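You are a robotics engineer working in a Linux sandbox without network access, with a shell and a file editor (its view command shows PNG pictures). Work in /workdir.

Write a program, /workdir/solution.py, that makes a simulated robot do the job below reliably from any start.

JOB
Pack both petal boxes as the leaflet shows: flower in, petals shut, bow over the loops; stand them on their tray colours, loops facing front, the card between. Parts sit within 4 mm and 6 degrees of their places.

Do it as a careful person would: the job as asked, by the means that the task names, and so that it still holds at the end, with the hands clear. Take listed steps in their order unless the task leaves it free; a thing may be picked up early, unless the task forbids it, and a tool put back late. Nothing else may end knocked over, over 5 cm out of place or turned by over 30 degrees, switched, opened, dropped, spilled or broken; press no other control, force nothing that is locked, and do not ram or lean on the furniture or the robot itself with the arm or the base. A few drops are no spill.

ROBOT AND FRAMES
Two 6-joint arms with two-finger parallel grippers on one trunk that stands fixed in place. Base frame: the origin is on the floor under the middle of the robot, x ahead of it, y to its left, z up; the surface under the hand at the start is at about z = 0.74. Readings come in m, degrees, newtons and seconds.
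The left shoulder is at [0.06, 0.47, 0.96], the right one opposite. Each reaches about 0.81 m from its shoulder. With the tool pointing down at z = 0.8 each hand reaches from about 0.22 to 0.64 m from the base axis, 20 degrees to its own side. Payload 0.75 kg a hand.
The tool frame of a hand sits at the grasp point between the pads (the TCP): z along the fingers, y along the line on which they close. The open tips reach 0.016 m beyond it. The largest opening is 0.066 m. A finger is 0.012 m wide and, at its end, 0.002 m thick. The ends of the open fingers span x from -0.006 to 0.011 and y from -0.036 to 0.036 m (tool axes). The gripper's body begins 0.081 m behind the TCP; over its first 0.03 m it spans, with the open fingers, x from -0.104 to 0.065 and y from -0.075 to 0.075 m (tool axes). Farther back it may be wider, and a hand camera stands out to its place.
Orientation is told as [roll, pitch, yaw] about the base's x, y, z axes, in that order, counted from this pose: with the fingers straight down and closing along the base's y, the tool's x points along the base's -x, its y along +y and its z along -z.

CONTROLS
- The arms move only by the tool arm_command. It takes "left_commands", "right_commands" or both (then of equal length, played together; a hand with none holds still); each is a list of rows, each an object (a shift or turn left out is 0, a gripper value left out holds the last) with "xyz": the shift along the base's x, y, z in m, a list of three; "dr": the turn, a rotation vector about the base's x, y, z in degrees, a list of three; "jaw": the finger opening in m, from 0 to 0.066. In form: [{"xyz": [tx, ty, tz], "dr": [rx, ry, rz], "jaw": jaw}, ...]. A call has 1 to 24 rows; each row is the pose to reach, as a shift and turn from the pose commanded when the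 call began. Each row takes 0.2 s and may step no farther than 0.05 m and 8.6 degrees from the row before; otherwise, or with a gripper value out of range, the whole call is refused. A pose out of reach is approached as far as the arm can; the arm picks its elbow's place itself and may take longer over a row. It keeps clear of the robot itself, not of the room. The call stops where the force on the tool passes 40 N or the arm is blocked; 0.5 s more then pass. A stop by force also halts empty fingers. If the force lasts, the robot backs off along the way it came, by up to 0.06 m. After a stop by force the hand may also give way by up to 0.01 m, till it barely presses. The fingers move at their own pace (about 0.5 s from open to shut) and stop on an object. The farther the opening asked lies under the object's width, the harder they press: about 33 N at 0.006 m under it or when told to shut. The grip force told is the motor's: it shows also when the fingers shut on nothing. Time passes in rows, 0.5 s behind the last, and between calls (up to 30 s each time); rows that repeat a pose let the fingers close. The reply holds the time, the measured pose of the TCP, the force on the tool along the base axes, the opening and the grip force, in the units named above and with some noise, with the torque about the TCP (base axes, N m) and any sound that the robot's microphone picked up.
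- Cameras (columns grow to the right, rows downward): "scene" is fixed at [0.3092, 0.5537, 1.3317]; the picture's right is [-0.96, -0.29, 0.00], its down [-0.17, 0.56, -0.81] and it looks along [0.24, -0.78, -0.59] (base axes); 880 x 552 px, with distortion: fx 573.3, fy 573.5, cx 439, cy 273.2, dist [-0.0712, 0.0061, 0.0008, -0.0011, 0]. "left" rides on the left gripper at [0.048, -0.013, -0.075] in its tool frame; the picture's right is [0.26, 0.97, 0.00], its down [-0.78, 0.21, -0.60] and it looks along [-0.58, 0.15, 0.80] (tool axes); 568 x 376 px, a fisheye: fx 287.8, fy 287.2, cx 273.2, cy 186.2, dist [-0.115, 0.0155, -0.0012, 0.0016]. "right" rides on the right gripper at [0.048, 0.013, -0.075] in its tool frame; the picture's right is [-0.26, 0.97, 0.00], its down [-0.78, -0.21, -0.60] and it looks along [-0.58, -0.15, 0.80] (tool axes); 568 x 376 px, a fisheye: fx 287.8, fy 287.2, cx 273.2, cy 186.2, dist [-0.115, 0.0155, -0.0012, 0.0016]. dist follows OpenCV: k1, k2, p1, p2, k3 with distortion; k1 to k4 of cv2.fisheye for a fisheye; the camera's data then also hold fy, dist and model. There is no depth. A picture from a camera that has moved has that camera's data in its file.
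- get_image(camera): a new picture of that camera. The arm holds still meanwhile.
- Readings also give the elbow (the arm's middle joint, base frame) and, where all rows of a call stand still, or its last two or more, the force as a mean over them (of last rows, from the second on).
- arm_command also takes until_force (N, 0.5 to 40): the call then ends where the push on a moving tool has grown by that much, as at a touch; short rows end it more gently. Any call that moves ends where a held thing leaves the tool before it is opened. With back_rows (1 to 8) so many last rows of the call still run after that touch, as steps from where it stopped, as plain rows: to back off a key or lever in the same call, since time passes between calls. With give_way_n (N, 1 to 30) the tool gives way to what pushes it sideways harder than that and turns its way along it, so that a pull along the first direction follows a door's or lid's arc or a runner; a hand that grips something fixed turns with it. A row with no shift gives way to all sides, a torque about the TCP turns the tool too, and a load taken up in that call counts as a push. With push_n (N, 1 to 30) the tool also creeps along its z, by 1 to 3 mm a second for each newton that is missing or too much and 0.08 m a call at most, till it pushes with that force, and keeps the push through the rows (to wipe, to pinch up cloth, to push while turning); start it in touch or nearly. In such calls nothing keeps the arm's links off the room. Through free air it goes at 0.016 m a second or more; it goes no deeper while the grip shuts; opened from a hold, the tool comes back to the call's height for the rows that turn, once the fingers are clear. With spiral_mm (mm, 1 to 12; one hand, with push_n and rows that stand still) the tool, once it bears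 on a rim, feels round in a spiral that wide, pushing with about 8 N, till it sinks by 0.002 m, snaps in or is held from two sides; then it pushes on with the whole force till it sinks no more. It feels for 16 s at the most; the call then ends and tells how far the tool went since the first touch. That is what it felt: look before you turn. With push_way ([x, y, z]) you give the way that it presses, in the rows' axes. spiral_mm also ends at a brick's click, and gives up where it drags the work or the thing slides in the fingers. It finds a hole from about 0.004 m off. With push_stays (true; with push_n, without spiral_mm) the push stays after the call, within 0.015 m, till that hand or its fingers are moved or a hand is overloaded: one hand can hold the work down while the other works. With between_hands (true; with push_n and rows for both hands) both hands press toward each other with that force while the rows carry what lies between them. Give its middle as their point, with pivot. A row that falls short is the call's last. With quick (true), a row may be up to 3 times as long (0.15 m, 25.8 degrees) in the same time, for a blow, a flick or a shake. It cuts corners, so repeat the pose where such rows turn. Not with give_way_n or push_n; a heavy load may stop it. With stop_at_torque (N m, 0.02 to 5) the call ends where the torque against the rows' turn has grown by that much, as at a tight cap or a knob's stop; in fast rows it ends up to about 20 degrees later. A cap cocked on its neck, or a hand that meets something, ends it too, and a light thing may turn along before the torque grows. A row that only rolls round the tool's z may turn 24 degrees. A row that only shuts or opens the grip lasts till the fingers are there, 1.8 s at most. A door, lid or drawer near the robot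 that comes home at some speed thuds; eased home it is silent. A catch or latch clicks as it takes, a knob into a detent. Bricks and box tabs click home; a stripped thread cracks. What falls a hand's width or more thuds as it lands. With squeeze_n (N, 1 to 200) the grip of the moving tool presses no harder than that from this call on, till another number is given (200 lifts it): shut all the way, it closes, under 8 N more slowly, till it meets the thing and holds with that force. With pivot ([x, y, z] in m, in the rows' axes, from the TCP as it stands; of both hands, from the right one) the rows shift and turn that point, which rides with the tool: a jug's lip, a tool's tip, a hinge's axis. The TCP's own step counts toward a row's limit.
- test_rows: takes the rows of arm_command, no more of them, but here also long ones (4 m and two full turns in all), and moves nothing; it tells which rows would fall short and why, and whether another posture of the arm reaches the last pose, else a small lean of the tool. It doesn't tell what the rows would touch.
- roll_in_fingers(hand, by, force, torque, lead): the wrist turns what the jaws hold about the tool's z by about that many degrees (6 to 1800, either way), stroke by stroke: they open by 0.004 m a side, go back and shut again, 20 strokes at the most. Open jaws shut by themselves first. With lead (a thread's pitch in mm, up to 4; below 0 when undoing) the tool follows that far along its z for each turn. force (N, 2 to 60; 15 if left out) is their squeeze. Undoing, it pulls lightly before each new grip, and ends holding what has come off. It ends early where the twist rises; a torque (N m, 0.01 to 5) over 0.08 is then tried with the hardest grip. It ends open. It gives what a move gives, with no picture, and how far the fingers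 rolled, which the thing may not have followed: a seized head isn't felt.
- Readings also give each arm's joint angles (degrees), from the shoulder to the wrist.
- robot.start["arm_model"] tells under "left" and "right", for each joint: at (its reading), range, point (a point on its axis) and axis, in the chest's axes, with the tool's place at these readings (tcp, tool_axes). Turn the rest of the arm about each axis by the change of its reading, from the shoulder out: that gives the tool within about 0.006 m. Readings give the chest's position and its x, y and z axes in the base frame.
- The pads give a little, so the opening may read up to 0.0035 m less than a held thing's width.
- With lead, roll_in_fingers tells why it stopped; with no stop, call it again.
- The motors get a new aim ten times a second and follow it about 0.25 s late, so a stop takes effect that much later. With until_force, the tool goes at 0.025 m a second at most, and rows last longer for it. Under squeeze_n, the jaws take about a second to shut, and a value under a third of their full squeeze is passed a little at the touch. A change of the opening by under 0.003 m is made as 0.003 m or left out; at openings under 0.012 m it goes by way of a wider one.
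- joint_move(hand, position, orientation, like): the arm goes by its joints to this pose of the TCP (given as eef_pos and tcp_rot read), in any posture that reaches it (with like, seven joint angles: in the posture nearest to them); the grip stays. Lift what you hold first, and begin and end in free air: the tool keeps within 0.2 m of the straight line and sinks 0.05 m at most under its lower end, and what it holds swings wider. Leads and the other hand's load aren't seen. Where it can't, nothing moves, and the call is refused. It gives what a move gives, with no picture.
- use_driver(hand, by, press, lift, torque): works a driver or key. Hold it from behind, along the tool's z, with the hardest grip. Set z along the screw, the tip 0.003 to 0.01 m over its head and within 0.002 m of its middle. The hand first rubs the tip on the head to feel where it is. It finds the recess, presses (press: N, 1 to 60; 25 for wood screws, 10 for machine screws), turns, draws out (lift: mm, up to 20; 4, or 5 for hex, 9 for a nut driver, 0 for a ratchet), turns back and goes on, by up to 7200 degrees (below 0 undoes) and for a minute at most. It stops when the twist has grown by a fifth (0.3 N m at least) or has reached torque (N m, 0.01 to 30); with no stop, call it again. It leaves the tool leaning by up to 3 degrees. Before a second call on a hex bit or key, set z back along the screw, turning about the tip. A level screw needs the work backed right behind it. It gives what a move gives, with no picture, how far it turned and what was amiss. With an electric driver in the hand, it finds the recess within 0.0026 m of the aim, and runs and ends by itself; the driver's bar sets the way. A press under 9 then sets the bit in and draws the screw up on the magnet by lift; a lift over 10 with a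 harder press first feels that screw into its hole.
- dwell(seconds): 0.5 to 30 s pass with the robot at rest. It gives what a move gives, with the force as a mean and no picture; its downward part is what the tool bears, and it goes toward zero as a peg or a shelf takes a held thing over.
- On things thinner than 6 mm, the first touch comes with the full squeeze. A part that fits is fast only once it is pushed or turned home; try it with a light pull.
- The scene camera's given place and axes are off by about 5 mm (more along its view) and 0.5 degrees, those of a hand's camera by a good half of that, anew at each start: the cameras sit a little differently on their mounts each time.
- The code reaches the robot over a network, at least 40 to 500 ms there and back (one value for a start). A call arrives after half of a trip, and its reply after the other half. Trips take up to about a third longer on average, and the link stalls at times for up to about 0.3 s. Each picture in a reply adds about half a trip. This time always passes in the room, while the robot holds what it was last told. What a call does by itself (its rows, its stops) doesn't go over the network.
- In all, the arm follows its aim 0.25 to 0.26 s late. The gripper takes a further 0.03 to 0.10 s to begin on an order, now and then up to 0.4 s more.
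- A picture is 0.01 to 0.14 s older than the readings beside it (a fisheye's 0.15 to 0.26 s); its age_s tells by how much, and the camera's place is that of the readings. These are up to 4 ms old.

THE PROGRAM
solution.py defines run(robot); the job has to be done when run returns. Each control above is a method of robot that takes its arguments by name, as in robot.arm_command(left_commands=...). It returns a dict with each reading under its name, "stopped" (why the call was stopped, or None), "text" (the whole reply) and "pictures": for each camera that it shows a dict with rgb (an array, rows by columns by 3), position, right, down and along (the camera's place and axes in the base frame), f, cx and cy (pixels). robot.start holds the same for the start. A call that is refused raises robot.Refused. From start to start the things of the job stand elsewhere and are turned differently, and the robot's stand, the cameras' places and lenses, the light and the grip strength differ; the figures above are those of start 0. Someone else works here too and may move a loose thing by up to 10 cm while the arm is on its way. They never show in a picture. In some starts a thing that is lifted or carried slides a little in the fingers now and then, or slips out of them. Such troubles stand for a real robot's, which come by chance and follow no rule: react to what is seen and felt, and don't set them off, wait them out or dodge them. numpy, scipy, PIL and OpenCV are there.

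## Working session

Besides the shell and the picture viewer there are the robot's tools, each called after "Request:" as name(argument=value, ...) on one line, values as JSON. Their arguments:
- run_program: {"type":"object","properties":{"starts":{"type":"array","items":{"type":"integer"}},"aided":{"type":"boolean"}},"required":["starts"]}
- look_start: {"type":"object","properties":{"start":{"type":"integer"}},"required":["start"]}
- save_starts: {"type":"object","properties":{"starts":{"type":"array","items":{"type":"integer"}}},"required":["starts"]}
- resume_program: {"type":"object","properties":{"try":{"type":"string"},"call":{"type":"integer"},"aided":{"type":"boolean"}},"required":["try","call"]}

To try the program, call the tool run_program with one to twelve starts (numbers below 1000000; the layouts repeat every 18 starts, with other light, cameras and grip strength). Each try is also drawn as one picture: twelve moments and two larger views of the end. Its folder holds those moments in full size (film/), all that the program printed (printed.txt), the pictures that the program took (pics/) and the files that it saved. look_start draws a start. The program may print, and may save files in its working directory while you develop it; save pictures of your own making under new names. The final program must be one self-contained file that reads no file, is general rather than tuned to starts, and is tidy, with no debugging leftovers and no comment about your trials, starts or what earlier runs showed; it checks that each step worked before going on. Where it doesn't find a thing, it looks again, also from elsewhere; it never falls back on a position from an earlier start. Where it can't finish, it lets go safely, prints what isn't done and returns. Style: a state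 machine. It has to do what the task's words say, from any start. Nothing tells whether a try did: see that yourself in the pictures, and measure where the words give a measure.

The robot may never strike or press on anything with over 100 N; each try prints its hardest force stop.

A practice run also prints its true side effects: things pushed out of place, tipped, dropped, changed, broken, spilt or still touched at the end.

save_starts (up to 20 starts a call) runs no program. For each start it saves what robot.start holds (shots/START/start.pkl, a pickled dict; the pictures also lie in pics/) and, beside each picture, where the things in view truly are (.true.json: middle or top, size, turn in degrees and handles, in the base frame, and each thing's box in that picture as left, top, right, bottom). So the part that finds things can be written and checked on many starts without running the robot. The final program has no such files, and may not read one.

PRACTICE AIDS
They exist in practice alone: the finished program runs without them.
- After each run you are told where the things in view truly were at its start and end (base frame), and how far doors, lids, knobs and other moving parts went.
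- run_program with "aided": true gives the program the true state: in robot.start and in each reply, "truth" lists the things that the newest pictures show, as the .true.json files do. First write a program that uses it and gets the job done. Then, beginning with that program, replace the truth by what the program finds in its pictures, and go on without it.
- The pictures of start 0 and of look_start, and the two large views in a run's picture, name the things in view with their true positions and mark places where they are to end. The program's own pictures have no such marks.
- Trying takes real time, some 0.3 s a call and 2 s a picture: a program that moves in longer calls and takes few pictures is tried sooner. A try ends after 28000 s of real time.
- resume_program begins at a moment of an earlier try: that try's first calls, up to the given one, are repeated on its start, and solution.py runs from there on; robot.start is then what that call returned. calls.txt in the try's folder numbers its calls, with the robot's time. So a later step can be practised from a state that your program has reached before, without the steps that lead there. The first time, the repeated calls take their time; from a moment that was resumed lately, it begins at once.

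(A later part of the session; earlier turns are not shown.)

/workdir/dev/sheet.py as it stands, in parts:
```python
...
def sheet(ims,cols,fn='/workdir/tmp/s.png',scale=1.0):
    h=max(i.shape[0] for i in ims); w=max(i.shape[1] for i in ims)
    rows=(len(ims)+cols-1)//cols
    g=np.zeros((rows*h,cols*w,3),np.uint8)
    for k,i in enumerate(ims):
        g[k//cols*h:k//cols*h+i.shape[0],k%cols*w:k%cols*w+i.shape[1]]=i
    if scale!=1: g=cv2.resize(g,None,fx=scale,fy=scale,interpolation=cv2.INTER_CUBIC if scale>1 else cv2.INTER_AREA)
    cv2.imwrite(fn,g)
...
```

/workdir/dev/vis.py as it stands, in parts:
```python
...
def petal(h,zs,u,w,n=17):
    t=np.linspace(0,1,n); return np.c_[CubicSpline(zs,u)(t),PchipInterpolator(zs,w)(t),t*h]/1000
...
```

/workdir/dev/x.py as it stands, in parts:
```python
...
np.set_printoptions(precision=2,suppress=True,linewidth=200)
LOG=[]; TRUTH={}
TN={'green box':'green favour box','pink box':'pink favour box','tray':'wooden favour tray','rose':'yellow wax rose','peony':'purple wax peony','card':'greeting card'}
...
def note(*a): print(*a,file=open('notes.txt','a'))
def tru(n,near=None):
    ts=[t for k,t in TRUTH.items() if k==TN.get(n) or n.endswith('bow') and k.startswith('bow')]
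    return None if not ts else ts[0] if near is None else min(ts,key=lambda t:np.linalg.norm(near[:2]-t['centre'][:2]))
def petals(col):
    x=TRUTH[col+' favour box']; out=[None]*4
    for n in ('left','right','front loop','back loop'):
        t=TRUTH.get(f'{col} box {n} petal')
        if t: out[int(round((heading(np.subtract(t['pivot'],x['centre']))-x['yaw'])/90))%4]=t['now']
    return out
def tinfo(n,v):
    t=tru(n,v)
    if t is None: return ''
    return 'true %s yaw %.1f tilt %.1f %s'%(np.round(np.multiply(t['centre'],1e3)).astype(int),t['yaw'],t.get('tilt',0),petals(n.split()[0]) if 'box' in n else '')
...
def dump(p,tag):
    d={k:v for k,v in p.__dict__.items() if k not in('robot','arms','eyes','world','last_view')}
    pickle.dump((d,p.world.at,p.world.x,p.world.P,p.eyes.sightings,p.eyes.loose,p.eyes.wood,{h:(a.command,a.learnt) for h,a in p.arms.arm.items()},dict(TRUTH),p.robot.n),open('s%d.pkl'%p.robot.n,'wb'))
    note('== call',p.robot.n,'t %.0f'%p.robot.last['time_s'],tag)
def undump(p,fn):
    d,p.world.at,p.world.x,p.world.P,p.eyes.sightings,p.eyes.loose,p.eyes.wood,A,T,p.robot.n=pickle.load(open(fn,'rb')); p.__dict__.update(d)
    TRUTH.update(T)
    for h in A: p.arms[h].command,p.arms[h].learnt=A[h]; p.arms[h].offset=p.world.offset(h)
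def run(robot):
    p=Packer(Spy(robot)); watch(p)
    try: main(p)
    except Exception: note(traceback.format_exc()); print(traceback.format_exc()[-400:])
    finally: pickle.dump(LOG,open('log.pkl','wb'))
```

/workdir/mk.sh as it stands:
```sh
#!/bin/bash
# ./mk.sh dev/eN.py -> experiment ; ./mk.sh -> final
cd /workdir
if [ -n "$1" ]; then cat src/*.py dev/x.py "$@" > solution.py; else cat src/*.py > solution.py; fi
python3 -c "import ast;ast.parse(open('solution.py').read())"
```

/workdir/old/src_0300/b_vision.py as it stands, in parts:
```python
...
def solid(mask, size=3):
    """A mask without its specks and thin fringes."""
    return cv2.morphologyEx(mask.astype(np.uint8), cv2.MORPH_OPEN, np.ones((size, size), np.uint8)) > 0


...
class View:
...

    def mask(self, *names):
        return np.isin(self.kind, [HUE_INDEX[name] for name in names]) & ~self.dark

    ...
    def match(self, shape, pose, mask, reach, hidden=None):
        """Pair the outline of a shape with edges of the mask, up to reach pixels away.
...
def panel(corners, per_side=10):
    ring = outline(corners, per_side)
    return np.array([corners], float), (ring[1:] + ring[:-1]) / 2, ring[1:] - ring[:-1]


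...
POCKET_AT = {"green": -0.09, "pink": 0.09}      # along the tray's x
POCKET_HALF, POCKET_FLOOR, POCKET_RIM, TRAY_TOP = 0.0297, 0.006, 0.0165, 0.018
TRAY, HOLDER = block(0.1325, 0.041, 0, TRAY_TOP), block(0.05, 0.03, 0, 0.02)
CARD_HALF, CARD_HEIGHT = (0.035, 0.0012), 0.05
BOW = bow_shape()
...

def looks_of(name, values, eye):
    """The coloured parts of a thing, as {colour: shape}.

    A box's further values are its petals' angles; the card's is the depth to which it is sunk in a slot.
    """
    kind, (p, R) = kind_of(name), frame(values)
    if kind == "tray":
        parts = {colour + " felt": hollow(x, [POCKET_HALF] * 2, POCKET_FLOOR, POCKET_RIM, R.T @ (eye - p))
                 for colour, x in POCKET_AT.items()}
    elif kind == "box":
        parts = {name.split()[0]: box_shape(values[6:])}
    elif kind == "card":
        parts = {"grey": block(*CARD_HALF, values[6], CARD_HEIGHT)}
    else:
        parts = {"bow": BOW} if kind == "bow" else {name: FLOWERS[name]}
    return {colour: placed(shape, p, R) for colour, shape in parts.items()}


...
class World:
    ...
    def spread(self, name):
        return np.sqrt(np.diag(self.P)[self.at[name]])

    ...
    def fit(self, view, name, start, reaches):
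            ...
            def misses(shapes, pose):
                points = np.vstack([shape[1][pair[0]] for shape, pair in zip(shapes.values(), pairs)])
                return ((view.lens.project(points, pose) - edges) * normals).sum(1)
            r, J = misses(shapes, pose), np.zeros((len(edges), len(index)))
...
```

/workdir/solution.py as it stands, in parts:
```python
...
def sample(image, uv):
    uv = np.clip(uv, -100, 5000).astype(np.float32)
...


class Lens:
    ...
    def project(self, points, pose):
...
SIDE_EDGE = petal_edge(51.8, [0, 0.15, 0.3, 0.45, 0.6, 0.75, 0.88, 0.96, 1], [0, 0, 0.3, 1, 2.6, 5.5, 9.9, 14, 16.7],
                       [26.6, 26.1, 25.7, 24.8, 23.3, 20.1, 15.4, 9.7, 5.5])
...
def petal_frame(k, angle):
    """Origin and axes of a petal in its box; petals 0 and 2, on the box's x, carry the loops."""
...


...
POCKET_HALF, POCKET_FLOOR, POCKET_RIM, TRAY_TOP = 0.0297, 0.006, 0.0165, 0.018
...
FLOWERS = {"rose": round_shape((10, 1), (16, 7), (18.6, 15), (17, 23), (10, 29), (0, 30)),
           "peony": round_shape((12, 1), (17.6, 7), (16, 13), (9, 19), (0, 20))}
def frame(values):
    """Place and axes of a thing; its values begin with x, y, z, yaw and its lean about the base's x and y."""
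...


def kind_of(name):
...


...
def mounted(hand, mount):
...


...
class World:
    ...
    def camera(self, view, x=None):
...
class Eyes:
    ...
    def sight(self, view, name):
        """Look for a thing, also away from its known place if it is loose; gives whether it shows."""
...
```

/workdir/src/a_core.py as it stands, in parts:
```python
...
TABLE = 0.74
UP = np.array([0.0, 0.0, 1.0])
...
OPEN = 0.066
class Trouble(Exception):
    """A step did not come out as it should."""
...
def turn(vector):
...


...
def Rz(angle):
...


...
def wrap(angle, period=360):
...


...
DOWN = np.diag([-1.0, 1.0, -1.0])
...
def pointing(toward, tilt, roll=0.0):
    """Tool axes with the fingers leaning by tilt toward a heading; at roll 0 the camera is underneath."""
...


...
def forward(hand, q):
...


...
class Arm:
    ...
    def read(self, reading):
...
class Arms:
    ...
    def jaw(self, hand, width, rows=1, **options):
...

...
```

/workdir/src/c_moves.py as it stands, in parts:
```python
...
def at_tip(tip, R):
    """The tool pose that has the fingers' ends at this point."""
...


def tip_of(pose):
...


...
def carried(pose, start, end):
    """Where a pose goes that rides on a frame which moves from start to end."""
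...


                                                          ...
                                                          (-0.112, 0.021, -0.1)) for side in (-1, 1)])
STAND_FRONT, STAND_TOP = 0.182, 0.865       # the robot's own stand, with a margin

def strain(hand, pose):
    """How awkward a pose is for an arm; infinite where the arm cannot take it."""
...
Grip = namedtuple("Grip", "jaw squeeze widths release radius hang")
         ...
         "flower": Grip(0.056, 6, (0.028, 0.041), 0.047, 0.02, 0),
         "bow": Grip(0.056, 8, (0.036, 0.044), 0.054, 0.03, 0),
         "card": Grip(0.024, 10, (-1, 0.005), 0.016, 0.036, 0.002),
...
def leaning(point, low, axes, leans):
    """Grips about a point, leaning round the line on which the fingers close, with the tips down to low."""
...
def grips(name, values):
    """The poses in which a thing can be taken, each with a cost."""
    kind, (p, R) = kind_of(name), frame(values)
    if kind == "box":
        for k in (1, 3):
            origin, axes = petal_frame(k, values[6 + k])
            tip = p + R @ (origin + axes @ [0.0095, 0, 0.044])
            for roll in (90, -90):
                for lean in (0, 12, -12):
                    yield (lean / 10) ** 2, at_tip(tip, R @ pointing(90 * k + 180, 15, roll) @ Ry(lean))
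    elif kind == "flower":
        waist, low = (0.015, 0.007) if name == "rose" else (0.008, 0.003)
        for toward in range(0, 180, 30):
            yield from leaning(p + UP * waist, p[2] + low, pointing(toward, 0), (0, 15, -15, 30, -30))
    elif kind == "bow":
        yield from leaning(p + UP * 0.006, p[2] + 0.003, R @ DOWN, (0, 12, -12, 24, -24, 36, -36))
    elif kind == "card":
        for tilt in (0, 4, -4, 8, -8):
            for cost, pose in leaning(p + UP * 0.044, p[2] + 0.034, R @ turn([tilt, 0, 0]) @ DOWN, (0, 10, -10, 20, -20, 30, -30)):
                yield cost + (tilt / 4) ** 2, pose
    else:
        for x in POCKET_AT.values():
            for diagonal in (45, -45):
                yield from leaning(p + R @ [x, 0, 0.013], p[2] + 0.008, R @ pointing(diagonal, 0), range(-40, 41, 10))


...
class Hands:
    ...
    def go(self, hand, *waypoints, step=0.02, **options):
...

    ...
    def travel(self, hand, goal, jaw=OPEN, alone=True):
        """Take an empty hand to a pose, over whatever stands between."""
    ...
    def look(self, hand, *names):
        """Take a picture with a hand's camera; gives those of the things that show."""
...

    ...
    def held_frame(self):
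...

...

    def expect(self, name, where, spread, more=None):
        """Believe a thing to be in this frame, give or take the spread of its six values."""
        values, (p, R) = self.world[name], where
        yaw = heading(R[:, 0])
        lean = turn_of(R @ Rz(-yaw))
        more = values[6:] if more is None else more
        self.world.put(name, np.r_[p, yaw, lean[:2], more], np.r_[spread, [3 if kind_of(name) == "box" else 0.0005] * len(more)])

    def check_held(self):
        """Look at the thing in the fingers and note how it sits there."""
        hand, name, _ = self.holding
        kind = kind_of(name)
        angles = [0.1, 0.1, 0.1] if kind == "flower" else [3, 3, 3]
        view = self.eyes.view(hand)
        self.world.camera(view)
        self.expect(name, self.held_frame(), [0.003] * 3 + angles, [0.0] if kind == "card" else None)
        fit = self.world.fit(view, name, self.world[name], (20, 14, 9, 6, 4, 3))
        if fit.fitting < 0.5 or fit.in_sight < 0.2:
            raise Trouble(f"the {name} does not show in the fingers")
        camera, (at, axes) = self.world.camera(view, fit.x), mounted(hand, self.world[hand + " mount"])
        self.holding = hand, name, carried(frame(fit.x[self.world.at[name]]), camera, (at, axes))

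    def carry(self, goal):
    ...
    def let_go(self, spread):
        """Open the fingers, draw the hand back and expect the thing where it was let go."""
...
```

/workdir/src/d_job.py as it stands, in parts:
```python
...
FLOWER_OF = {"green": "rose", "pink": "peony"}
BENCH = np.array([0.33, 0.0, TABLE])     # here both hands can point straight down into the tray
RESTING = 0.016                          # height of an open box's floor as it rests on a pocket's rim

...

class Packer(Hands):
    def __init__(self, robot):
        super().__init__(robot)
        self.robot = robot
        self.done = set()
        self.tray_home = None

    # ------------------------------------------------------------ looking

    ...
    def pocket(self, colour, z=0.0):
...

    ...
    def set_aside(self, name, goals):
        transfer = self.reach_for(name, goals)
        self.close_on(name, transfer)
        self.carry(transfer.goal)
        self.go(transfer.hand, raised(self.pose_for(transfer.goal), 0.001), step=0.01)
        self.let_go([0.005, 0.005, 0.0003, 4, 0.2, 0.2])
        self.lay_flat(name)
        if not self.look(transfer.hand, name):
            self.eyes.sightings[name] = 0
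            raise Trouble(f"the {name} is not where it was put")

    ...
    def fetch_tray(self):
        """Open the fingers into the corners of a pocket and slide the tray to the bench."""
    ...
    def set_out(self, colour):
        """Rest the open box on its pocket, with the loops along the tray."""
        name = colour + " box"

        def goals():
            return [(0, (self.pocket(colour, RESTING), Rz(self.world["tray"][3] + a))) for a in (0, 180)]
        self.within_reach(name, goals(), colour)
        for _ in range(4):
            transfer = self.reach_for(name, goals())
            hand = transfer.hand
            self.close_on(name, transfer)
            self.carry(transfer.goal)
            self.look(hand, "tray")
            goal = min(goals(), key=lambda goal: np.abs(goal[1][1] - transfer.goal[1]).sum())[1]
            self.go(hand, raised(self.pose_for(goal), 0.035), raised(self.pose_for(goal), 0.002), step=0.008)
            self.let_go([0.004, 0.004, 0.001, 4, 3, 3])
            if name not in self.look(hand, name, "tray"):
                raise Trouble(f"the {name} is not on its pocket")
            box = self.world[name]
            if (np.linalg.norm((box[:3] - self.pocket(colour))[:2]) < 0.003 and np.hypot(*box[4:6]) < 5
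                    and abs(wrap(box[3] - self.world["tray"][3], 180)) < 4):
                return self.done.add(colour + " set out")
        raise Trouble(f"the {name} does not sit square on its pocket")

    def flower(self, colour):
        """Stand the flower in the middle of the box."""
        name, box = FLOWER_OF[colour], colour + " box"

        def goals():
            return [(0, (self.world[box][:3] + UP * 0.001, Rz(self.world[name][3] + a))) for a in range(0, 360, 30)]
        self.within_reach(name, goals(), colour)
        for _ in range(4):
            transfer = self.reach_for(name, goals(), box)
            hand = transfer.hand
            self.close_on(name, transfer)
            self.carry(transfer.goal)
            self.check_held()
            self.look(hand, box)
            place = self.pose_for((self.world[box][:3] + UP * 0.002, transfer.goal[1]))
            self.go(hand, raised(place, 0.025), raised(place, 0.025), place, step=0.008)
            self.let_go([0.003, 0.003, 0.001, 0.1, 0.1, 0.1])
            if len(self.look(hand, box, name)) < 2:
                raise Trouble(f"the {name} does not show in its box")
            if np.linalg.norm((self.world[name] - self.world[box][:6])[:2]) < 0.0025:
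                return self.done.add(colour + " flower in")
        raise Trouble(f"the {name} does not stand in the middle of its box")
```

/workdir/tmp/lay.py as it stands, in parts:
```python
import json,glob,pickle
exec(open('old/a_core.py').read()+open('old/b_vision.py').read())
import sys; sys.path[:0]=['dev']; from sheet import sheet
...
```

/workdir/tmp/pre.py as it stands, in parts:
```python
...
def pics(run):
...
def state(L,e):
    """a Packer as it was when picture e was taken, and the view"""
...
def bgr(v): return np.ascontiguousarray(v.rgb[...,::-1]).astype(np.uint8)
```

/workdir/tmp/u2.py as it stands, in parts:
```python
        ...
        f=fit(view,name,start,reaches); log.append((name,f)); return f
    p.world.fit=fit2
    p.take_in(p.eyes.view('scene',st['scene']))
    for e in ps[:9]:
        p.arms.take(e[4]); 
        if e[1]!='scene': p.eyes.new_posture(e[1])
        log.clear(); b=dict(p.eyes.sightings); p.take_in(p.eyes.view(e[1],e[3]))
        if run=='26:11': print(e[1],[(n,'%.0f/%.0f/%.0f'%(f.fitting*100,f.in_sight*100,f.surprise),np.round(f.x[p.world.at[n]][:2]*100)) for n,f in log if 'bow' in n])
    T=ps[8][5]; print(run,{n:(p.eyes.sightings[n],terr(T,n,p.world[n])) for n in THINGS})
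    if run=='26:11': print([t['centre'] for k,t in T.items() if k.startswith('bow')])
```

```bash
cd /workdir && python3 - <<'E'
s=open('src/c_moves.py').read()
def rep(a,b):
    global s
    assert s.count(a)==1,(s.count(a),a)
    s=s.replace(a,b)
rep('STAND_FRONT, STAND_TOP = 0.182, 0.865','STAND_FRONT, STAND_TOP = 0.179, 0.864')
rep('''        yield from leaning(p + UP * 0.006, p[2] + 0.003, R @ DOWN, (0, 12, -12, 24, -24, 36, -36))
''','''        for across, extra in ((0, 0), (90, 8)):
            for cost, pose in leaning(p + UP * 0.006, p[2] + 0.003, R @ Rz(across) @ DOWN, (0, 12, -12, 24, -24, 36, -36)):
                yield cost + extra, pose
''')
rep('''"bow": Grip(0.056, 8, (0.036, 0.044), 0.054, 0.03, 0)''','''"bow": Grip(0.06, 8, (0.02, 0.056), 0.058, 0.03, 0)''')
rep('''    def check_held(self):
        """Look at the thing in the fingers and note how it sits there."""
        hand, name, _ = self.holding
        kind = kind_of(name)
        angles = [0.1, 0.1, 0.1] if kind == "flower" else [3, 3, 3]
        view = self.eyes.view(hand)
        self.world.camera(view)
        self.expect(name, self.held_frame(), [0.003] * 3 + angles, [0.0] if kind == "card" else None)
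        fit = self.world.fit(view, name, self.world[name], (20, 14, 9, 6, 4, 3))
        if fit.fitting < 0.5 or fit.in_sight < 0.2:
            raise Trouble(f"the {name} does not show in the fingers")
        camera, (at, axes) = self.world.camera(view, fit.x), mounted(hand, self.world[hand + " mount"])
        self.holding = hand, name, carried(frame(fit.x[self.world.at[name]]), camera, (at, axes))
''','''    def check_held(self, *others):
        """Note how the thing sits in the fingers, and look at others; gives those of them that show."""
        hand, name, _ = self.holding
        kind, view = kind_of(name), self.eyes.view(hand)
        seen = [other for other in others if self.eyes.sight(view, other)]
        self.expect(name, self.held_frame(), [0.003] * 3 + [0.1 if kind == "flower" else 3] * 3, [0.0] if kind == "card" else None)
        fit = self.world.fit(view, name, self.world[name], (24, 16, 10, 6, 4, 3))
        if fit.fitting < 0.5 or fit.in_sight < 0.2:
            raise Trouble(f"the {name} does not show in the fingers")
        camera, (at, axes) = self.world.camera(view, fit.x), mounted(hand, self.world[hand + " mount"])
        self.holding = hand, name, carried(frame(fit.x[self.world.at[name]]), camera, (at, axes))
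        return seen
''')
open('src/c_moves.py','w').write(s)

s=open('src/d_job.py').read()
rep('''            self.check_held()
            self.look(hand, box)
''','''            self.check_held(box)
''')
s=s.rstrip('\n')+'''

    def over_box(self, colour, *turns):
        """Bring a hand over a box, ready to close on its side petals and to make one of the turns.

        Gives the hand, its yaw less the box's, and the turn.
        """
        box = self.world[colour + " box"]
        _, hand, yaw, way = min((sum(strain(hand, at_tip(box[:3] + UP * z, pointing(box[3] + yaw + t, 0)))
                                     for z in (0.02, ABOVE) for t in (0, way)), hand, yaw, way)
                                for hand in SIDE for yaw in (0, 180) for way in turns or [0])
        self.travel(hand, at_tip(box[:3] + UP * ABOVE, pointing(box[3] + yaw, 0)))
        if not self.look(hand, colour + " box"):
            raise Trouble(f"the {colour} box does not show on the tray")
        return hand, yaw, way

    def sink(self, colour):
        """Press the box down into its pocket, whose rim raises the petals."""
        name = colour + " box"
        hand, yaw, _ = self.over_box(colour)
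        box, height = self.world[name], FLOWERS[FLOWER_OF[colour]][0][..., 2].max()
        R = pointing(box[3] + yaw, 0)
        self.go(hand, (*at_tip(box[:3] + UP * (height + 0.012), R), 0.0), step=0.012)
        self.go(hand, at_tip(box[:3] + UP * (height - 0.008), R), step=0.002, free=False)
        self.go(hand, at_tip(box[:3] + UP * ABOVE, R), (*at_tip(box[:3] + UP * ABOVE, R), OPEN), step=0.012)
        self.expect(name, (self.pocket(colour, POCKET_FLOOR + 0.003), Rz(box[3])), [0.002, 0.002, 0.002, 2, 2, 2], [17] * 4)
        if not self.look(hand, name) or self.world[name][6:].max() > 28:
            raise Trouble(f"the {name} did not sink into its pocket")
        self.done.add(colour + " sunk")

    def pinch(self, hand, colour, yaw):
        """Slide the fingers down the side petals and press these shut."""
        name = colour + " box"
        box = self.world[name]
        R = pointing(box[3] + yaw, 0)
        self.go(hand, at_tip(box[:3] + UP * 0.06, R), at_tip(box[:3] + UP * 0.052, R), step=0.012)
        heights = np.arange(0.05, PINCH - 0.001, -0.004)
        origin, axes = petal_frame(0, 9)
        profile = origin + SIDE_EDGE @ axes.T
        jaws = np.clip(2 * np.interp(heights, profile[:, 2], profile[:, 0]) + 0.003, 0.055, OPEN)
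        if box[[7, 9]].max() < 9:
            jaws[:] = OPEN
        self.go(hand, *[(*at_tip(box[:3] + UP * z, R), jaw) for z, jaw in zip(heights, jaws)], free=False, squeeze_n=5)
        width = self.arms.jaw(hand, 0, squeeze_n=6)
        if not 0.049 < width < 0.058:
            raise Trouble(f"the grip on the {name} is {width * 1000:.0f} mm wide")
'''
rep('''RESTING = 0.016 ''','''ABOVE, PINCH = 0.105, 0.022              # heights of the fingers' ends over a box's floor, to look and to pinch
RESTING = 0.016 ''')
open('src/d_job.py','w').write(s)
E
cat > dev/e28.py <<'E'
def main(p):
    undump(p,'/workdir/runs/026_start9/s46.pkl')
    p.fetch_tray(); dump(p,'tray')
    for h,s in SIDE.items():
        p.travel(h,at_tip(BENCH+UP*.06+[.013*s,0,0],pointing(90*s,0))); p.look(h,'tray')
    for c in FLOWER_OF:
        p.set_out(c); dump(p,'set out'); p.flower(c); dump(p,'flower'); p.sink(c); note(tinfo(FLOWER_OF[c],p.world[c+' box'])); dump(p,'sunk')
E
./mk.sh dev/e28.py; python3 tmp/t5.py | grep -c FAIL
```

```text
0
```

Request:
resume_program(try="026_start9", call=46, aided=true)

```text
start 9: the program ran to its end; ended at 325 s after 108 calls; force stops 0; side effects: none; picture: runs/028_start9/film.png
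truly, at the start (base frame, m): wooden favour tray middle [0.51, -0.004, 0.749], turned -80.0 degrees; green favour box middle [0.374, -0.015, 0.74], turned 61.0 degrees; yellow wax rose middle [0.258, 0.172, 0.755], turned -19.0 degrees; ribbon bow middle [0.438, 0.282, 0.746], turned 169.0 degrees; pink favour box middle [0.398, -0.227, 0.74], turned 99.0 degrees; purple wax peony middle [0.394, -0.398, 0.75], turned -135.0 degrees; ribbon bow middle [0.259, -0.261, 0.746], turned 107.0 degrees; greeting card middle [0.519, -0.218, 0.773], turned -95.0 degrees; pink box front loop petal middle [0.407, -0.283, 0.757], turned to 72.1 degrees (shut 0.0, open 70.0); pink box left petal middle [0.348, -0.235, 0.752], turned to 72.2 degrees (shut 0.0, open 70.0); pink box right petal middle [0.448, -0.219, 0.752], turned to 72.2 degrees (shut 0.0, open 70.0); pink box back loop petal middle [0.389, -0.171, 0.757], turned to 72.1 degrees (shut 0.0, open 70.0); card holder middle [0.519, -0.218, 0.75], turned -95.0 degrees; green box left petal middle [0.33, 0.009, 0.752], turned to 72.2 degrees (shut 0.0, open 70.0); green box back loop petal middle [0.401, 0.035, 0.757], turned to 72.1 degrees (shut 0.0, open 70.0); green box front loop petal middle [0.346, -0.065, 0.757], turned to 72.1 degrees (shut 0.0, open 70.0)
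truly, at the end (base frame, m): wooden favour tray middle [0.328, -0.002, 0.749], turned -90.0 degrees; green favour box middle [0.328, 0.089, 0.748], turned 90.0 degrees; yellow wax rose middle [0.329, 0.089, 0.763], turned -18.0 degrees; ribbon bow middle [0.438, 0.282, 0.746], turned 169.0 degrees; pink favour box middle [0.329, -0.092, 0.749], turned 90.0 degrees; purple wax peony middle [0.329, -0.092, 0.76], turned -136.0 degrees; ribbon bow middle [0.259, -0.261, 0.746], turned 107.0 degrees; greeting card middle [0.519, -0.218, 0.773], turned -95.0 degrees; pink box back loop petal middle [0.329, -0.06, 0.783], turned to 19.3 degrees (shut 0.0, open 70.0); pink box front loop petal middle [0.33, -0.122, 0.783], turned to 15.5 degrees (shut 0.0, open 70.0); pink box right petal middle [0.36, -0.092, 0.775], turned to 14.8 degrees (shut 0.0, open 70.0); pink box left petal middle [0.293, -0.092, 0.773], turned to 28.1 degrees (shut 0.0, open 70.0); green box front loop petal middle [0.328, 0.058, 0.781], turned to 16.7 degrees (shut 0.0, open 70.0); green box right petal middle [0.36, 0.089, 0.773], turned to 16.6 degrees (shut 0.0, open 70.0); green box left petal middle [0.296, 0.088, 0.773], turned to 18.8 degrees (shut 0.0, open 70.0); green box back loop petal middle [0.328, 0.115, 0.781], turned to 9.7 degrees (shut 0.0, open 70.0)
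truly, parts that move: pink box front loop petal turns from 0 (shut) to 70 (open) degrees: 72.1 at the start, 15.5 to 72.1 on the way, 15.5 at the end; pink box left petal turns from 0 (shut) to 70 (open) degrees: 72.2 at the start, 27 to 84 on the way, 28.1 at the end; pink box right petal turns from 0 (shut) to 70 (open) degrees: 72.2 at the start, 14.8 to 84 on the way, 14.8 at the end; pink box back loop petal turns from 0 (shut) to 70 (open) degrees: 72.1 at the start, 19.3 to 72.1 on the way, 19.3 at the end; green box left petal turns from 0 (shut) to 70 (open) degrees: 72.2 at the start, 18.8 to 84 on the way, 18.8 at the end; green box back loop petal turns from 0 (shut) to 70 (open) degrees: 72.1 at the start, 9.7 to 72.9 on the way, 9.7 at the end; green box front loop petal turns from 0 (shut) to 70 (open) degrees: 72.1 at the start, 16.7 to 72.1 on the way, 16.7 at the end; green box right petal turns from 0 (shut) to 70 (open) degrees: 72.2 at the start, 16.6 to 84 on the way, 16.6 at the end
```

```bash
cd /workdir && cut -c1-210 runs/028_start9/notes.txt; python3 dev/sheet.py 28 "range(20)" 5 0.6
```

```text
  c49 l tray: fit 100 sight 100 sur 0 [513.7   2.3 739.9 -79.7  -0.1  -0.1] true [510  -4 749] yaw -80.0 tilt 0.0 
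  c57 l tray: fit 100 sight 100 sur 0 [332.3   1.7 740.  -89.2  -0.    0. ] true [328  -2 749] yaw -90.0 tilt 0.0 
== call 57 t 140 tray
  c59 l tray: fit 100 sight 100 sur 0 [331.9   2.3 740.  -89.4  -0.    0. ] true [328  -2 749] yaw -90.0 tilt 0.0 
  c62 r tray: fit 100 sight 100 sur 0 [331.6   2.5 740.  -89.4  -0.    0. ] true [328  -2 749] yaw -90.0 tilt 0.0 
  c65 l green box: fit 95 sight 80 sur 0 [300.2 303.1 740.  135.   -0.    0.1  71.8  67.6  71.8  73.3] true [299 299 740] yaw 135.0 tilt 0.0 [71.6, 67.3, 71.5, 72.7]
  c71 l tray: fit 75 sight 23 sur 0 [331.6   2.6 740.  -89.4  -0.    0. ] true [328  -2 749] yaw -90.0 tilt 0.0 
  c76 l green box: fit 76 sight 75 sur 2 [329.5  91.6 758.5  90.8  -0.7  -1.1  72.2  67.3  70.5  71.7] true [328  87 756] yaw 90.0 tilt 0.0 [68.8, 67.8, 55.9, 69.1]
  c76 l tray: fit 95 sight 100 sur 1 [331.6   2.5 740.  -89.4  -0.1   0. ] true [328  -2 749] yaw -90.0 tilt 0.0 
== call 76 t 185 set out
  c78 l rose: fit 96 sight 100 sur 0 [259.  175.2 739.8   0.   -0.   -0. ] true [258 172 755] yaw -19.0 tilt 0.0 
  c84 l green box: fit 64 sight 62 sur 5 [330.   92.7 757.8  90.5  -0.5   0.5  70.9  69.8  67.3  69.5] true [328  87 756] yaw 89.0 tilt 0.0 [72.9, 67.8, 55.9, 69.1]
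  c84 l rose: fit 73 sight 90 sur 1 [329.8  93.9 791.5   0.1   0.1   0.1] true [328  89 807] yaw -19.0 tilt 0.0 
  c89 l green box: fit 91 sight 95 sur 11 [330.3  92.6 757.7  89.9   0.2   0.8  72.6  69.   61.2  68.8] true [328  87 756] yaw 89.0 tilt 0.0 [70.7, 67.8, 55.7, 69.1]
  c89 l rose: fit 100 sight 100 sur 1 [328.2  94.9 758.7  -0.    0.2  -0. ] true [326  89 771] yaw -19.0 tilt 0.0 
  c91 l rose: fit 100 sight 100 sur 0 [328.1  94.8 758.7  -0.    0.2  -0. ] true [326  89 771] yaw -19.0 tilt 0.0 
  c97 l green box: fit 84 sight 60 sur 2 [330.8  92.1 757.8  89.9   0.2   0.8  72.3  69.1  60.   68.7] true [328  87 756] yaw 89.0 tilt 0.0 [70.3, 67.9, 55.7, 69.1]
  c97 l rose: fit 62 sight 89 sur 1 [332.2  92.3 782.1  -0.1   0.   -0. ] true [329  88 798] yaw -18.0 tilt 0.0 
  c102 l green box: fit 96 sight 94 sur 3 [330.9  91.9 757.7  89.9   0.4   0.7  72.   68.6  58.7  68.8] true [328  87 756] yaw 90.0 tilt 0.0 [69.9, 67.6, 55.6, 69.0]
  c102 l rose: fit 100 sight 100 sur 0 [329.3  93.4 759.2  -0.3  -0.2  -0.1] true [327  88 771] yaw -18.0 tilt 0.0 
  c104 l rose: fit 96 sight 100 sur 1 [329.3  93.5 759.   -0.3  -0.2  -0.1] true [327  88 771] yaw -18.0 tilt 0.0 
  c110 l green box: fit 72 sight 63 sur 2 [331.4  91.5 757.9  90.1   0.3   0.7  71.4  68.2  58.4  68.7] true [328  87 756] yaw 90.0 tilt 0.0 [66.2, 65.1, 55.6, 67.2]
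  c110 l rose: fit 59 sight 90 sur 1 [332.6  92.4 781.7  -0.7   0.2  -0.1] true [330  88 796] yaw -18.0 tilt 0.0 
  c115 l green box: fit 85 sight 93 sur 3 [331.4  91.4 757.8  90.1   0.4   0.5  70.8  67.5  57.6  68.6] true [328  87 755] yaw 90.0 tilt 0.0 [65.7, 64.7, 55.6, 66.2]
  c115 l rose: fit 96 sight 100 sur 0 [330.9  92.2 759.5  -0.3  -0.2  -0.2] true [328  88 771] yaw -18.0 tilt 0.0 
== call 115 t 243 flower
  c117 l green box: fit 98 sight 98 sur 1 [331.6  91.3 757.9  90.2   0.4   0.5  70.8  67.1  57.4  68.4] true [328  87 755] yaw 90.0 tilt 0.0 [65.7, 64.7, 55.6, 66.2]
  c121 l green box: fit 93 sight 100 sur 4 [331.4  92.1 749.1  90.7   0.1   0.   12.   20.1  17.1  17.7] true [328  89 748] yaw 90.0 tilt 0.0 [10.2, 19.5, 17.3, 17.0]
true [329  89 763] yaw -18.0 tilt 0.0 
== call 121 t 255 sunk
  c124 r pink box: fit 100 sight 68 sur 1 [ 375.9 -275.9  740.  -134.7    0.     0.1   71.5   73.2   71.8   69.5] true [ 369 -280  740] yaw 45.0 tilt 0.0 [71.4, 69.2, 71.3, 72.7]
  c130 r tray: fit 100 sight 36 sur 0 [332.1   1.7 740.1 -89.4  -0.1   0. ] true [328  -2 749] yaw -90.0 tilt 0.0 
  c135 r pink box: fit 100 sight 69 sur 1 [332.8 -87.7 759.  -89.8  -0.2  -0.5  71.5  70.4  71.9  69.8] true [329 -92 756] yaw 90.0 tilt 0.0 [69.8, 70.0, 64.9, 68.6]
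  c135 r tray: fit 0 sight 20 sur 0 [332.1   1.6 740.1 -89.4  -0.1   0. ] true [328  -2 749] yaw -90.0 tilt 0.0 
== call 135 t 285 set out
  c137 r peony: fit 81 sight 100 sur 1 [ 400.3 -393.7  739.9   -0.     0.     0. ] true [ 394 -398  750] yaw -135.0 tilt 0.0 
  c143 r pink box: fit 92 sight 62 sur 4 [332.9 -87.4 758.6 -89.6   0.    0.5  66.8  69.4  71.2  70.1] true [329 -92 756] yaw 90.0 tilt 0.0 [69.8, 70.0, 64.9, 68.6]
  c143 r peony: fit 50 sight 54 sur 0 [332.7 -88.2 830.5   0.2   0.2   0.1] true [329 -92 839] yaw -136.0 tilt 0.0 
  c148 r pink box: fit 97 sight 73 sur 2 [333.2 -87.5 758.6 -89.7   0.2   0.4  66.   69.4  71.2  70.3] true [329 -92 756] yaw 90.0 tilt 0.0 [69.0, 70.0, 64.3, 68.6]
  c148 r peony: fit 86 sight 100 sur 0 [332.6 -88.3 760.2  -0.2   0.2  -0.2] true [329 -92 767] yaw -137.0 tilt 0.0 
== call 148 t 311 flower
  c150 r pink box: fit 100 sight 93 sur 1 [333.6 -87.4 758.5 -89.7   0.3   0.4  65.9  69.2  70.9  70.6] true [329 -92 756] yaw 90.0 tilt 0.0 [69.0, 70.0, 64.3, 68.6]
  c154 r pink box: fit 78 sight 92 sur 3 [333.6 -88.  750.6 -89.2  -0.1   0.5  15.4  15.3  19.5  19.2] true [329 -92 749] yaw 90.0 tilt 0.0 [19.3, 28.1, 15.5, 14.8]
true [329 -92 760] yaw -136.0 tilt 0.0 
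== call 154 t 324 sunk
26
```

View /workdir/tmp/s.png

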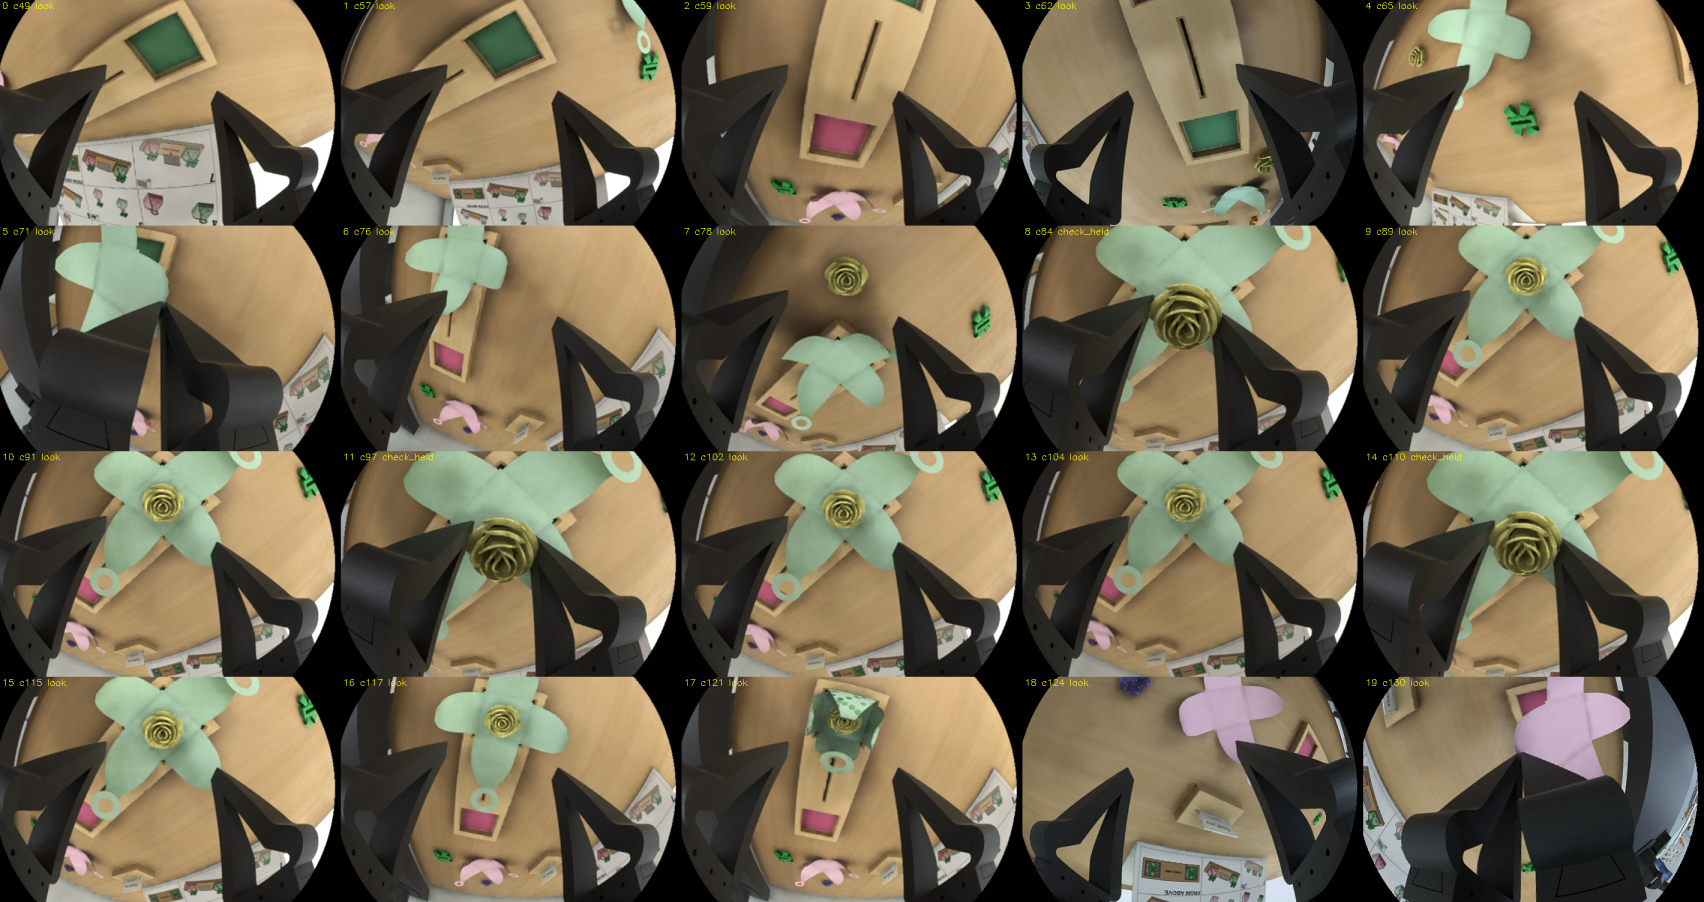

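```bash
cd /workdir
cat > tmp/u5.py <<'E'
exec(open('/workdir/tmp/pre.py').read())
L,ps=pics('28'); ims=[]
for i in (2,3,17,0):
    p,v=state(L,ps[i]); f=p.world.fit(v,'tray',p.world['tray'],(12,8,5,3,3)); val=f.x[p.world.at['tray']]; pose=p.world.camera(v,f.x); P,R=frame(val)
    xs,ys=np.meshgrid(np.arange(-.045,.045,.00012),np.arange(-.01,.01,.00012))
    X=np.stack([xs,ys,xs*0+TRAY_TOP],-1)@R.T+P; uv=v.lens.project(X,pose)
    im=sample(bgr(v),uv); li=sample(v.light,uv); print(i,'eye',np.round(R.T@(pose[0]-P)*1e3))
    print(' across',np.round(li[::4,200:550].mean(1)*10).astype(int)[8:-8]); print(' along',np.round(li[75:92].mean(0)[40:110:5]*10).astype(int),np.round(li[75:92].mean(0)[-110:-40:5]*10).astype(int))
    for y in (-2.5,2.5): im[int((y+10)/.12),::6]=(0,0,255)
    for x in (-37,37): im[::6,int((x+45)/.12)]=(0,0,255)
    ims.append(im)
sheet(ims,2)
E
python3 tmp/u5.py; head -3 runs/028_start9/calls.txt; tail -2 runs/028_start9/calls.txt
```

```text
2 eye [-42. -26. 146.]
 across [  1   1   1   1   1   1   1   0   0  -2  -4  -8 -11 -11 -10  -9  -6  -4  -3  -2  -2  -1   1   1   2   2]
 along [  2   2   2   1  -1  -2  -3  -6 -10 -11 -11 -11 -10 -10] [-12 -12 -12 -12 -10  -6  -3  -2  -1  -1  -1  -1   0   0]
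3 eye [ 45.  -6. 150.]
 across [  0   0   0   0   0   0   0  -1  -2  -2  -4  -8 -15 -19 -18 -14  -9  -5  -3  -3  -2  -1   0   1   1   1]
 along [  1   1   1  -1  -3  -5  -5  -5  -7 -10 -15 -19 -20 -20] [-24 -23 -24 -23 -22 -22 -23 -18  -9  -4  -3  -2  -1   0]
17 eye [-133.   -9.  211.]
 across [  0   0   0   0   0   0  -1  -1  -2  -3  -5  -7 -10 -11 -11  -9  -7  -5  -4  -3  -2  -1   0   0   0   1]
 along [  0  -1  -2  -3  -5  -7  -9 -12 -14 -15 -15 -14 -14 -14] [-10  -9  -8  -6  -5  -3  -2  -2  -1  -1   0   0   0   1]
0 eye [-133.  -61.  176.]
 across [ -8  -8  -8  -8  -8  -8  -8  -8  -8  -8  -9 -10 -10 -10 -10  -9  -8  -7  -6  -6  -5  -5  -4  -3  -3  -3]
 along [  0   0   0   0   0   0  -1  -3  -6  -9 -10 -11 -11 -11] [-17 -17 -17 -17 -17 -17 -17 -17 -17 -16 -16 -16 -15 -15]
1 3.3 s joint_move
2 4.9 s joint_move
3 5.3 s get_image
153 324.4 s arm_command
154 324.7 s get_image
```

View /workdir/tmp/s.png

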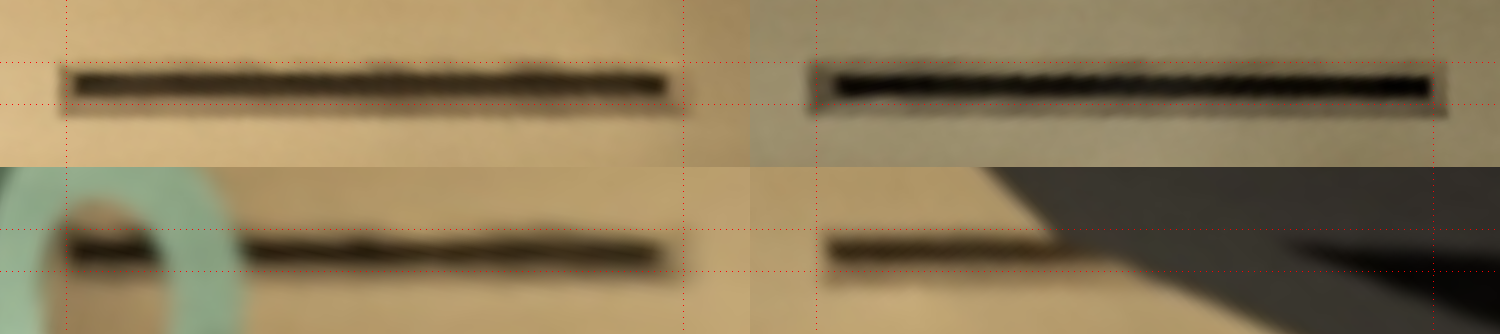

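```bash
cd /workdir && cat > tmp/ed.py <<'E'
class Ed:
    def __init__(s,fn): s.fn='/workdir/src/'+fn; s.s=open(s.fn).read()
    def __call__(s,a,b):
        assert s.s.count(a)==1,(s.s.count(a),a)
        s.s=s.s.replace(a,b); open(s.fn,'w').write(s.s)
    def between(s,a,b,new):
        i=s.s.index(a); j=s.s.index(b,i+1) if b else len(s.s)
        s.s=s.s[:i]+new+s.s[j:]; open(s.fn,'w').write(s.s)
E
python3 - <<'E'
exec(open('/workdir/tmp/ed.py').read())
e=Ed('b_vision.py')
e('''    def mask(self, *names):
        return''','''    def grooves(self):
        return cv2.morphologyEx(self.light.astype(np.float32), cv2.MORPH_BLACKHAT, np.ones((13, 13), np.uint8)) > 0.55

    def mask(self, *names):
        if names == ("slot",):
            return self.grooves()
        return''')
e('''                 for colour, x in POCKET_AT.items()}
''','''                 for colour, x in POCKET_AT.items()}
        if np.linalg.norm(eye - p) < 0.26 and abs((eye - p) @ R[:, 1]) < 0.4 * (eye - p)[2]:
            parts["slot"] = SLOT
''')
e('''CARD_HALF, CARD_HEIGHT = (0.035, 0.0012), 0.05''','''SLOT = panel([[0.036 * i, 0.0015 * j, POCKET_RIM] for i, j in ((1, 1), (-1, 1), (-1, -1), (1, -1))])
CARD_HALF, CARD_HEIGHT = (0.035, 0.0012), 0.05''')
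e('''"tray": ("green", "pink")}''','''"tray": ("green", "pink", "grey")}''')
e('''        hidden = view.dark | solid(view.mask(*IN_FRONT.get(kind, ())), 4)
''','''        hidden = (view.dark & ~view.grooves() if kind == "tray" else view.dark) | solid(view.mask(*IN_FRONT.get(kind, ())), 4)
''')
e('''                points = np.vstack([shape[1][pair[0]] for shape, pair in zip(shapes.values(), pairs)])
''','''                points = np.vstack([shapes[colour][1][pair[0]] for colour, pair in pairs.items()])
''')
e('''            pairs = [view.match(shape, pose, view.mask(colour, *FRINGE.get(colour, ())), reach, hidden, lowest)
                     for colour, shape in shapes.items()]
            edges, normals = (np.vstack([pair[k] for pair in pairs]) for k in (1, 2))
''','''            pairs = {colour: view.match(shape, pose, view.mask(colour, *FRINGE.get(colour, ())), reach, hidden, lowest)
                     for colour, shape in shapes.items() if colour != "slot" or sees_slot(x[own], pose[0])}
            edges, normals = (np.vstack([pair[k] for pair in pairs.values()]) for k in (1, 2))
''')
e('''        if np.linalg.norm(eye - p) < 0.26 and abs((eye - p) @ R[:, 1]) < 0.4 * (eye - p)[2]:
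            parts["slot"] = SLOT
''','''        parts["slot"] = SLOT
''')
e('''def looks_of(''','''def sees_slot(tray, eye):
    p, R = frame(tray)
    return np.linalg.norm(eye - p) < 0.26 and abs((eye - p) @ R[:, 1]) < 0.4 * (eye - p)[2]


def looks_of(''')
e('''sum(pair[3] for pair in pairs), 12),
                   max(pair[3] / max(pair[4], 1) for pair in pairs)''','''sum(pair[3] for pair in pairs.values()), 12),
                   max(pair[3] / max(pair[4], 1) for pair in pairs.values())''')
e=Ed('c_moves.py')
e('''    def expect(self, name, where, spread, more=None):
        """Believe a thing to be in this frame, give or take the spread of its six values."""''','''    def expect(self, name, where, spread, more=None):
        """Believe a thing to be in this frame, give or take the spread of its six values and of its petals."""''')
e('''np.r_[spread, [3 if kind_of(name) == "box" else 0.0005] * len(more)])''','''np.r_[spread[:6], [spread[6] if kind_of(name) == "box" else 0.0005] * len(more)])''')
e('''[0.003] * 3 + [0.1 if kind == "flower" else 3] * 3,''','''[0.003] * 3 + [0.1 if kind == "flower" else 3] * 3 + [2],''')
e=Ed('d_job.py')
e('''self.let_go([0.005, 0.005, 0.0003, 4, 0.2, 0.2])''','''self.let_go([0.005, 0.005, 0.0003, 4, 0.2, 0.2, 4])''')
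e('''self.let_go([0.004, 0.004, 0.001, 4, 3, 3])''','''self.let_go([0.003, 0.003, 0.0007, 3, 2, 2, 9])''')
e.between('''    def sink(self''','''    def pinch(''','''    def sink(self, colour):
        """Press the box down into its pocket, whose rim raises the petals."""
        name, height = colour + " box", FLOWERS[FLOWER_OF[colour]][0][..., 2].max()
        for deeper in (0, 0.002, 0.004):
            hand, yaw, _ = self.over_box(colour)
            box = self.world[name]
            R, floor = pointing(box[3] + yaw, 3), np.r_[box[:2], TABLE + POCKET_FLOOR]
            self.arms.jaw(hand, 0)
            self.go(hand, at_tip(box[:3] + UP * (height + 0.008), R), step=0.012)
            self.go(hand, *[at_tip(floor + UP * (height - deeper), R)] * 2, step=0.002, free=False)
            self.go(hand, at_tip(floor + UP * ABOVE, R), (*at_tip(floor + UP * ABOVE, R), OPEN), step=0.012)
            self.expect(name, (floor + UP * 0.002, Rz(box[3])), [0.002, 0.002, 0.0015, 2, 1.5, 1.5, 8], [17] * 4)
            if not self.look(hand, name):
                raise Trouble(f"the {name} did not sink into its pocket")
            if sum(petal_tips(self.world[name])) < OPEN - 0.006:
                return self.done.add(colour + " sunk")
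        raise Trouble(f"the {name}'s petals stay too wide for the fingers")

''')
e('''class Packer(Hands):''','''def side_profile(angle):
    """Distances from the box's middle and heights along a side petal."""
    origin, axes = petal_frame(0, angle)
    return (origin + SIDE_EDGE @ axes.T).T[::2]


def petal_tips(box):
    return [side_profile(angle)[0, -1] for angle in box[[7, 9]]]


class Packer(Hands):''')
e.between('''    def pinch(''',None,'''    def straddle(self, hand, colour, yaw):
        """Slide the fingers down the outside of a box's side petals."""
        box = self.world[colour + " box"]
        R, tips = pointing(box[3] + yaw, 0), petal_tips(box)
        between_tips = box[:3] + Rz(box[3]) @ [0, (tips[0] - tips[1]) / 2, 0]
        self.go(hand, *[at_tip(between_tips + UP * z, R) for z in (0.066, 0.066, 0.052)], step=0.012)
        radii, heights = side_profile(9)
        self.go(hand, *[(*at_tip(box[:3] + UP * z, R),
                         np.clip(2 * np.interp(z, heights, radii) + 0.003, 0.055, OPEN) if box[[7, 9]].max() > 9 else OPEN)
                        for z in np.arange(0.05, PINCH - 0.001, -0.004)], free=False, squeeze_n=5)

    def pinch(self, hand, colour, squeeze=6):
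        width = self.arms.jaw(hand, 0, squeeze_n=squeeze)
        if not 0.049 < width < 0.058:
            raise Trouble(f"the grip on the {colour} box is {width * 1000:.0f} mm wide")
''')
s=open('/workdir/dev/x.py').read()
s=s.replace("    p.world.fit=fit2\n","""    p.world.fit=fit2
    play=p.arms.play
    def play2(plans,free=True,**o):
        r=play(plans,free,**o)
        for h,pl in plans.items(): MISS.append((spy.n,h,free,len(pl),tip_of(p.arms[h].pose)-tip_of(forward(h,pl[-1][0])),p.arms[h].q+p.arms[h].offset-pl[-1][0]))
        return r
    p.arms.play=play2
""").replace("LOG=[]; TRUTH={}","LOG=[]; TRUTH={}; MISS=[]").replace("finally: pickle.dump(LOG,open('log.pkl','wb'))","finally: pickle.dump(LOG,open('log.pkl','wb')); pickle.dump(MISS,open('miss.pkl','wb'))")
open('/workdir/dev/x.py','w').write(s)
E
cat > dev/e29.py <<'E'
def main(p):
    undump(p,'/workdir/runs/028_start9/s154.pkl')
    for c in ('pink','green'):
        p.sink(c); n=c+' box'
        hand,yaw,_=p.over_box(c); p.straddle(hand,c,yaw); dump(p,'straddled')
        box=p.world[n]; ty=box[3]+wrap(p.world['tray'][3]-box[3],180); floor=np.r_[box[:2],TABLE+POCKET_FLOOR]
        for sq,tw,push in ((6,7,0),(6,-7,0),(6,10,0),(6,-10,3),(15,7,0),(15,-7,3),(15,10,3),(15,-10,5),(25,12,5),(25,-8,5)):
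            p.pinch(hand,c,sq)
            p.go(hand,at_tip(floor+UP*(PINCH-push/1e3),pointing(ty+yaw,0)),*[at_tip(floor+UP*(PINCH-push/1e3),pointing(ty+yaw+tw,0))]*2,free=False)
            w=p.arms[hand].width; p.eyes.view(hand); a=petals(c),tru(n)['yaw'],tru('tray')['yaw']
            p.arms.jaw(hand,OPEN,2)
            p.expect(n,(floor,Rz(ty+4*np.sign(tw))),[.001,.001,.0005,1,.5,.5,3],[1,5,1,5]); note('>>',sq,tw,push,'w %.1f'%(w*1e3),a); p.look(hand,n)
            p.go(hand,at_tip(floor+UP*PINCH,pointing(ty+yaw+4*np.sign(tw),0)),free=False)
        p.go(hand,at_tip(floor+UP*ABOVE,pointing(ty+yaw-4,0)),step=.012); p.expect(n,(floor,Rz(ty-4)),[.001,.001,.0005,1,.5,.5,3],[1,5,1,5]); p.look(hand,n); dump(p,'wedged')
    p.eyes.view('scene'); note(petals('pink'),petals('green'))
E
./mk.sh dev/e29.py; python3 tmp/u2.py | grep -v "^left\|^right\|^scene"
```

```text
26:9 {'green box': (8, '3,6/1'), 'pink box': (7, '5,5/0'), 'tray': (10, '3,6/0'), 'first bow': (6, '4,3/-1'), 'second bow': (6, '1,6/1'), 'rose': (5, '1,3'), 'peony': (4, '6,4'), 'card': (6, '5,6/1')}
26:11 {'green box': (8, '-3,2/0'), 'pink box': (6, '-4,0/-0'), 'tray': (8, '-2,1/-0'), 'first bow': (5, '-2,2/-2'), 'second bow': (4, '-4,1/1'), 'rose': (5, '0,0'), 'peony': (6, '-4,1'), 'card': (4, '-3,-1/1')}
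[[0.307, 0.285, 0.746], [0.385, -0.343, 0.746]]
26:15 {'green box': (8, '0,-2/1'), 'pink box': (8, '2,-1/0'), 'tray': (10, '1,-0/0'), 'first bow': (6, '2,-2/-1'), 'second bow': (7, '-1,-0/1'), 'rose': (8, '0,1'), 'peony': (5, '4,-2'), 'card': (7, '5,-1/1')}
```

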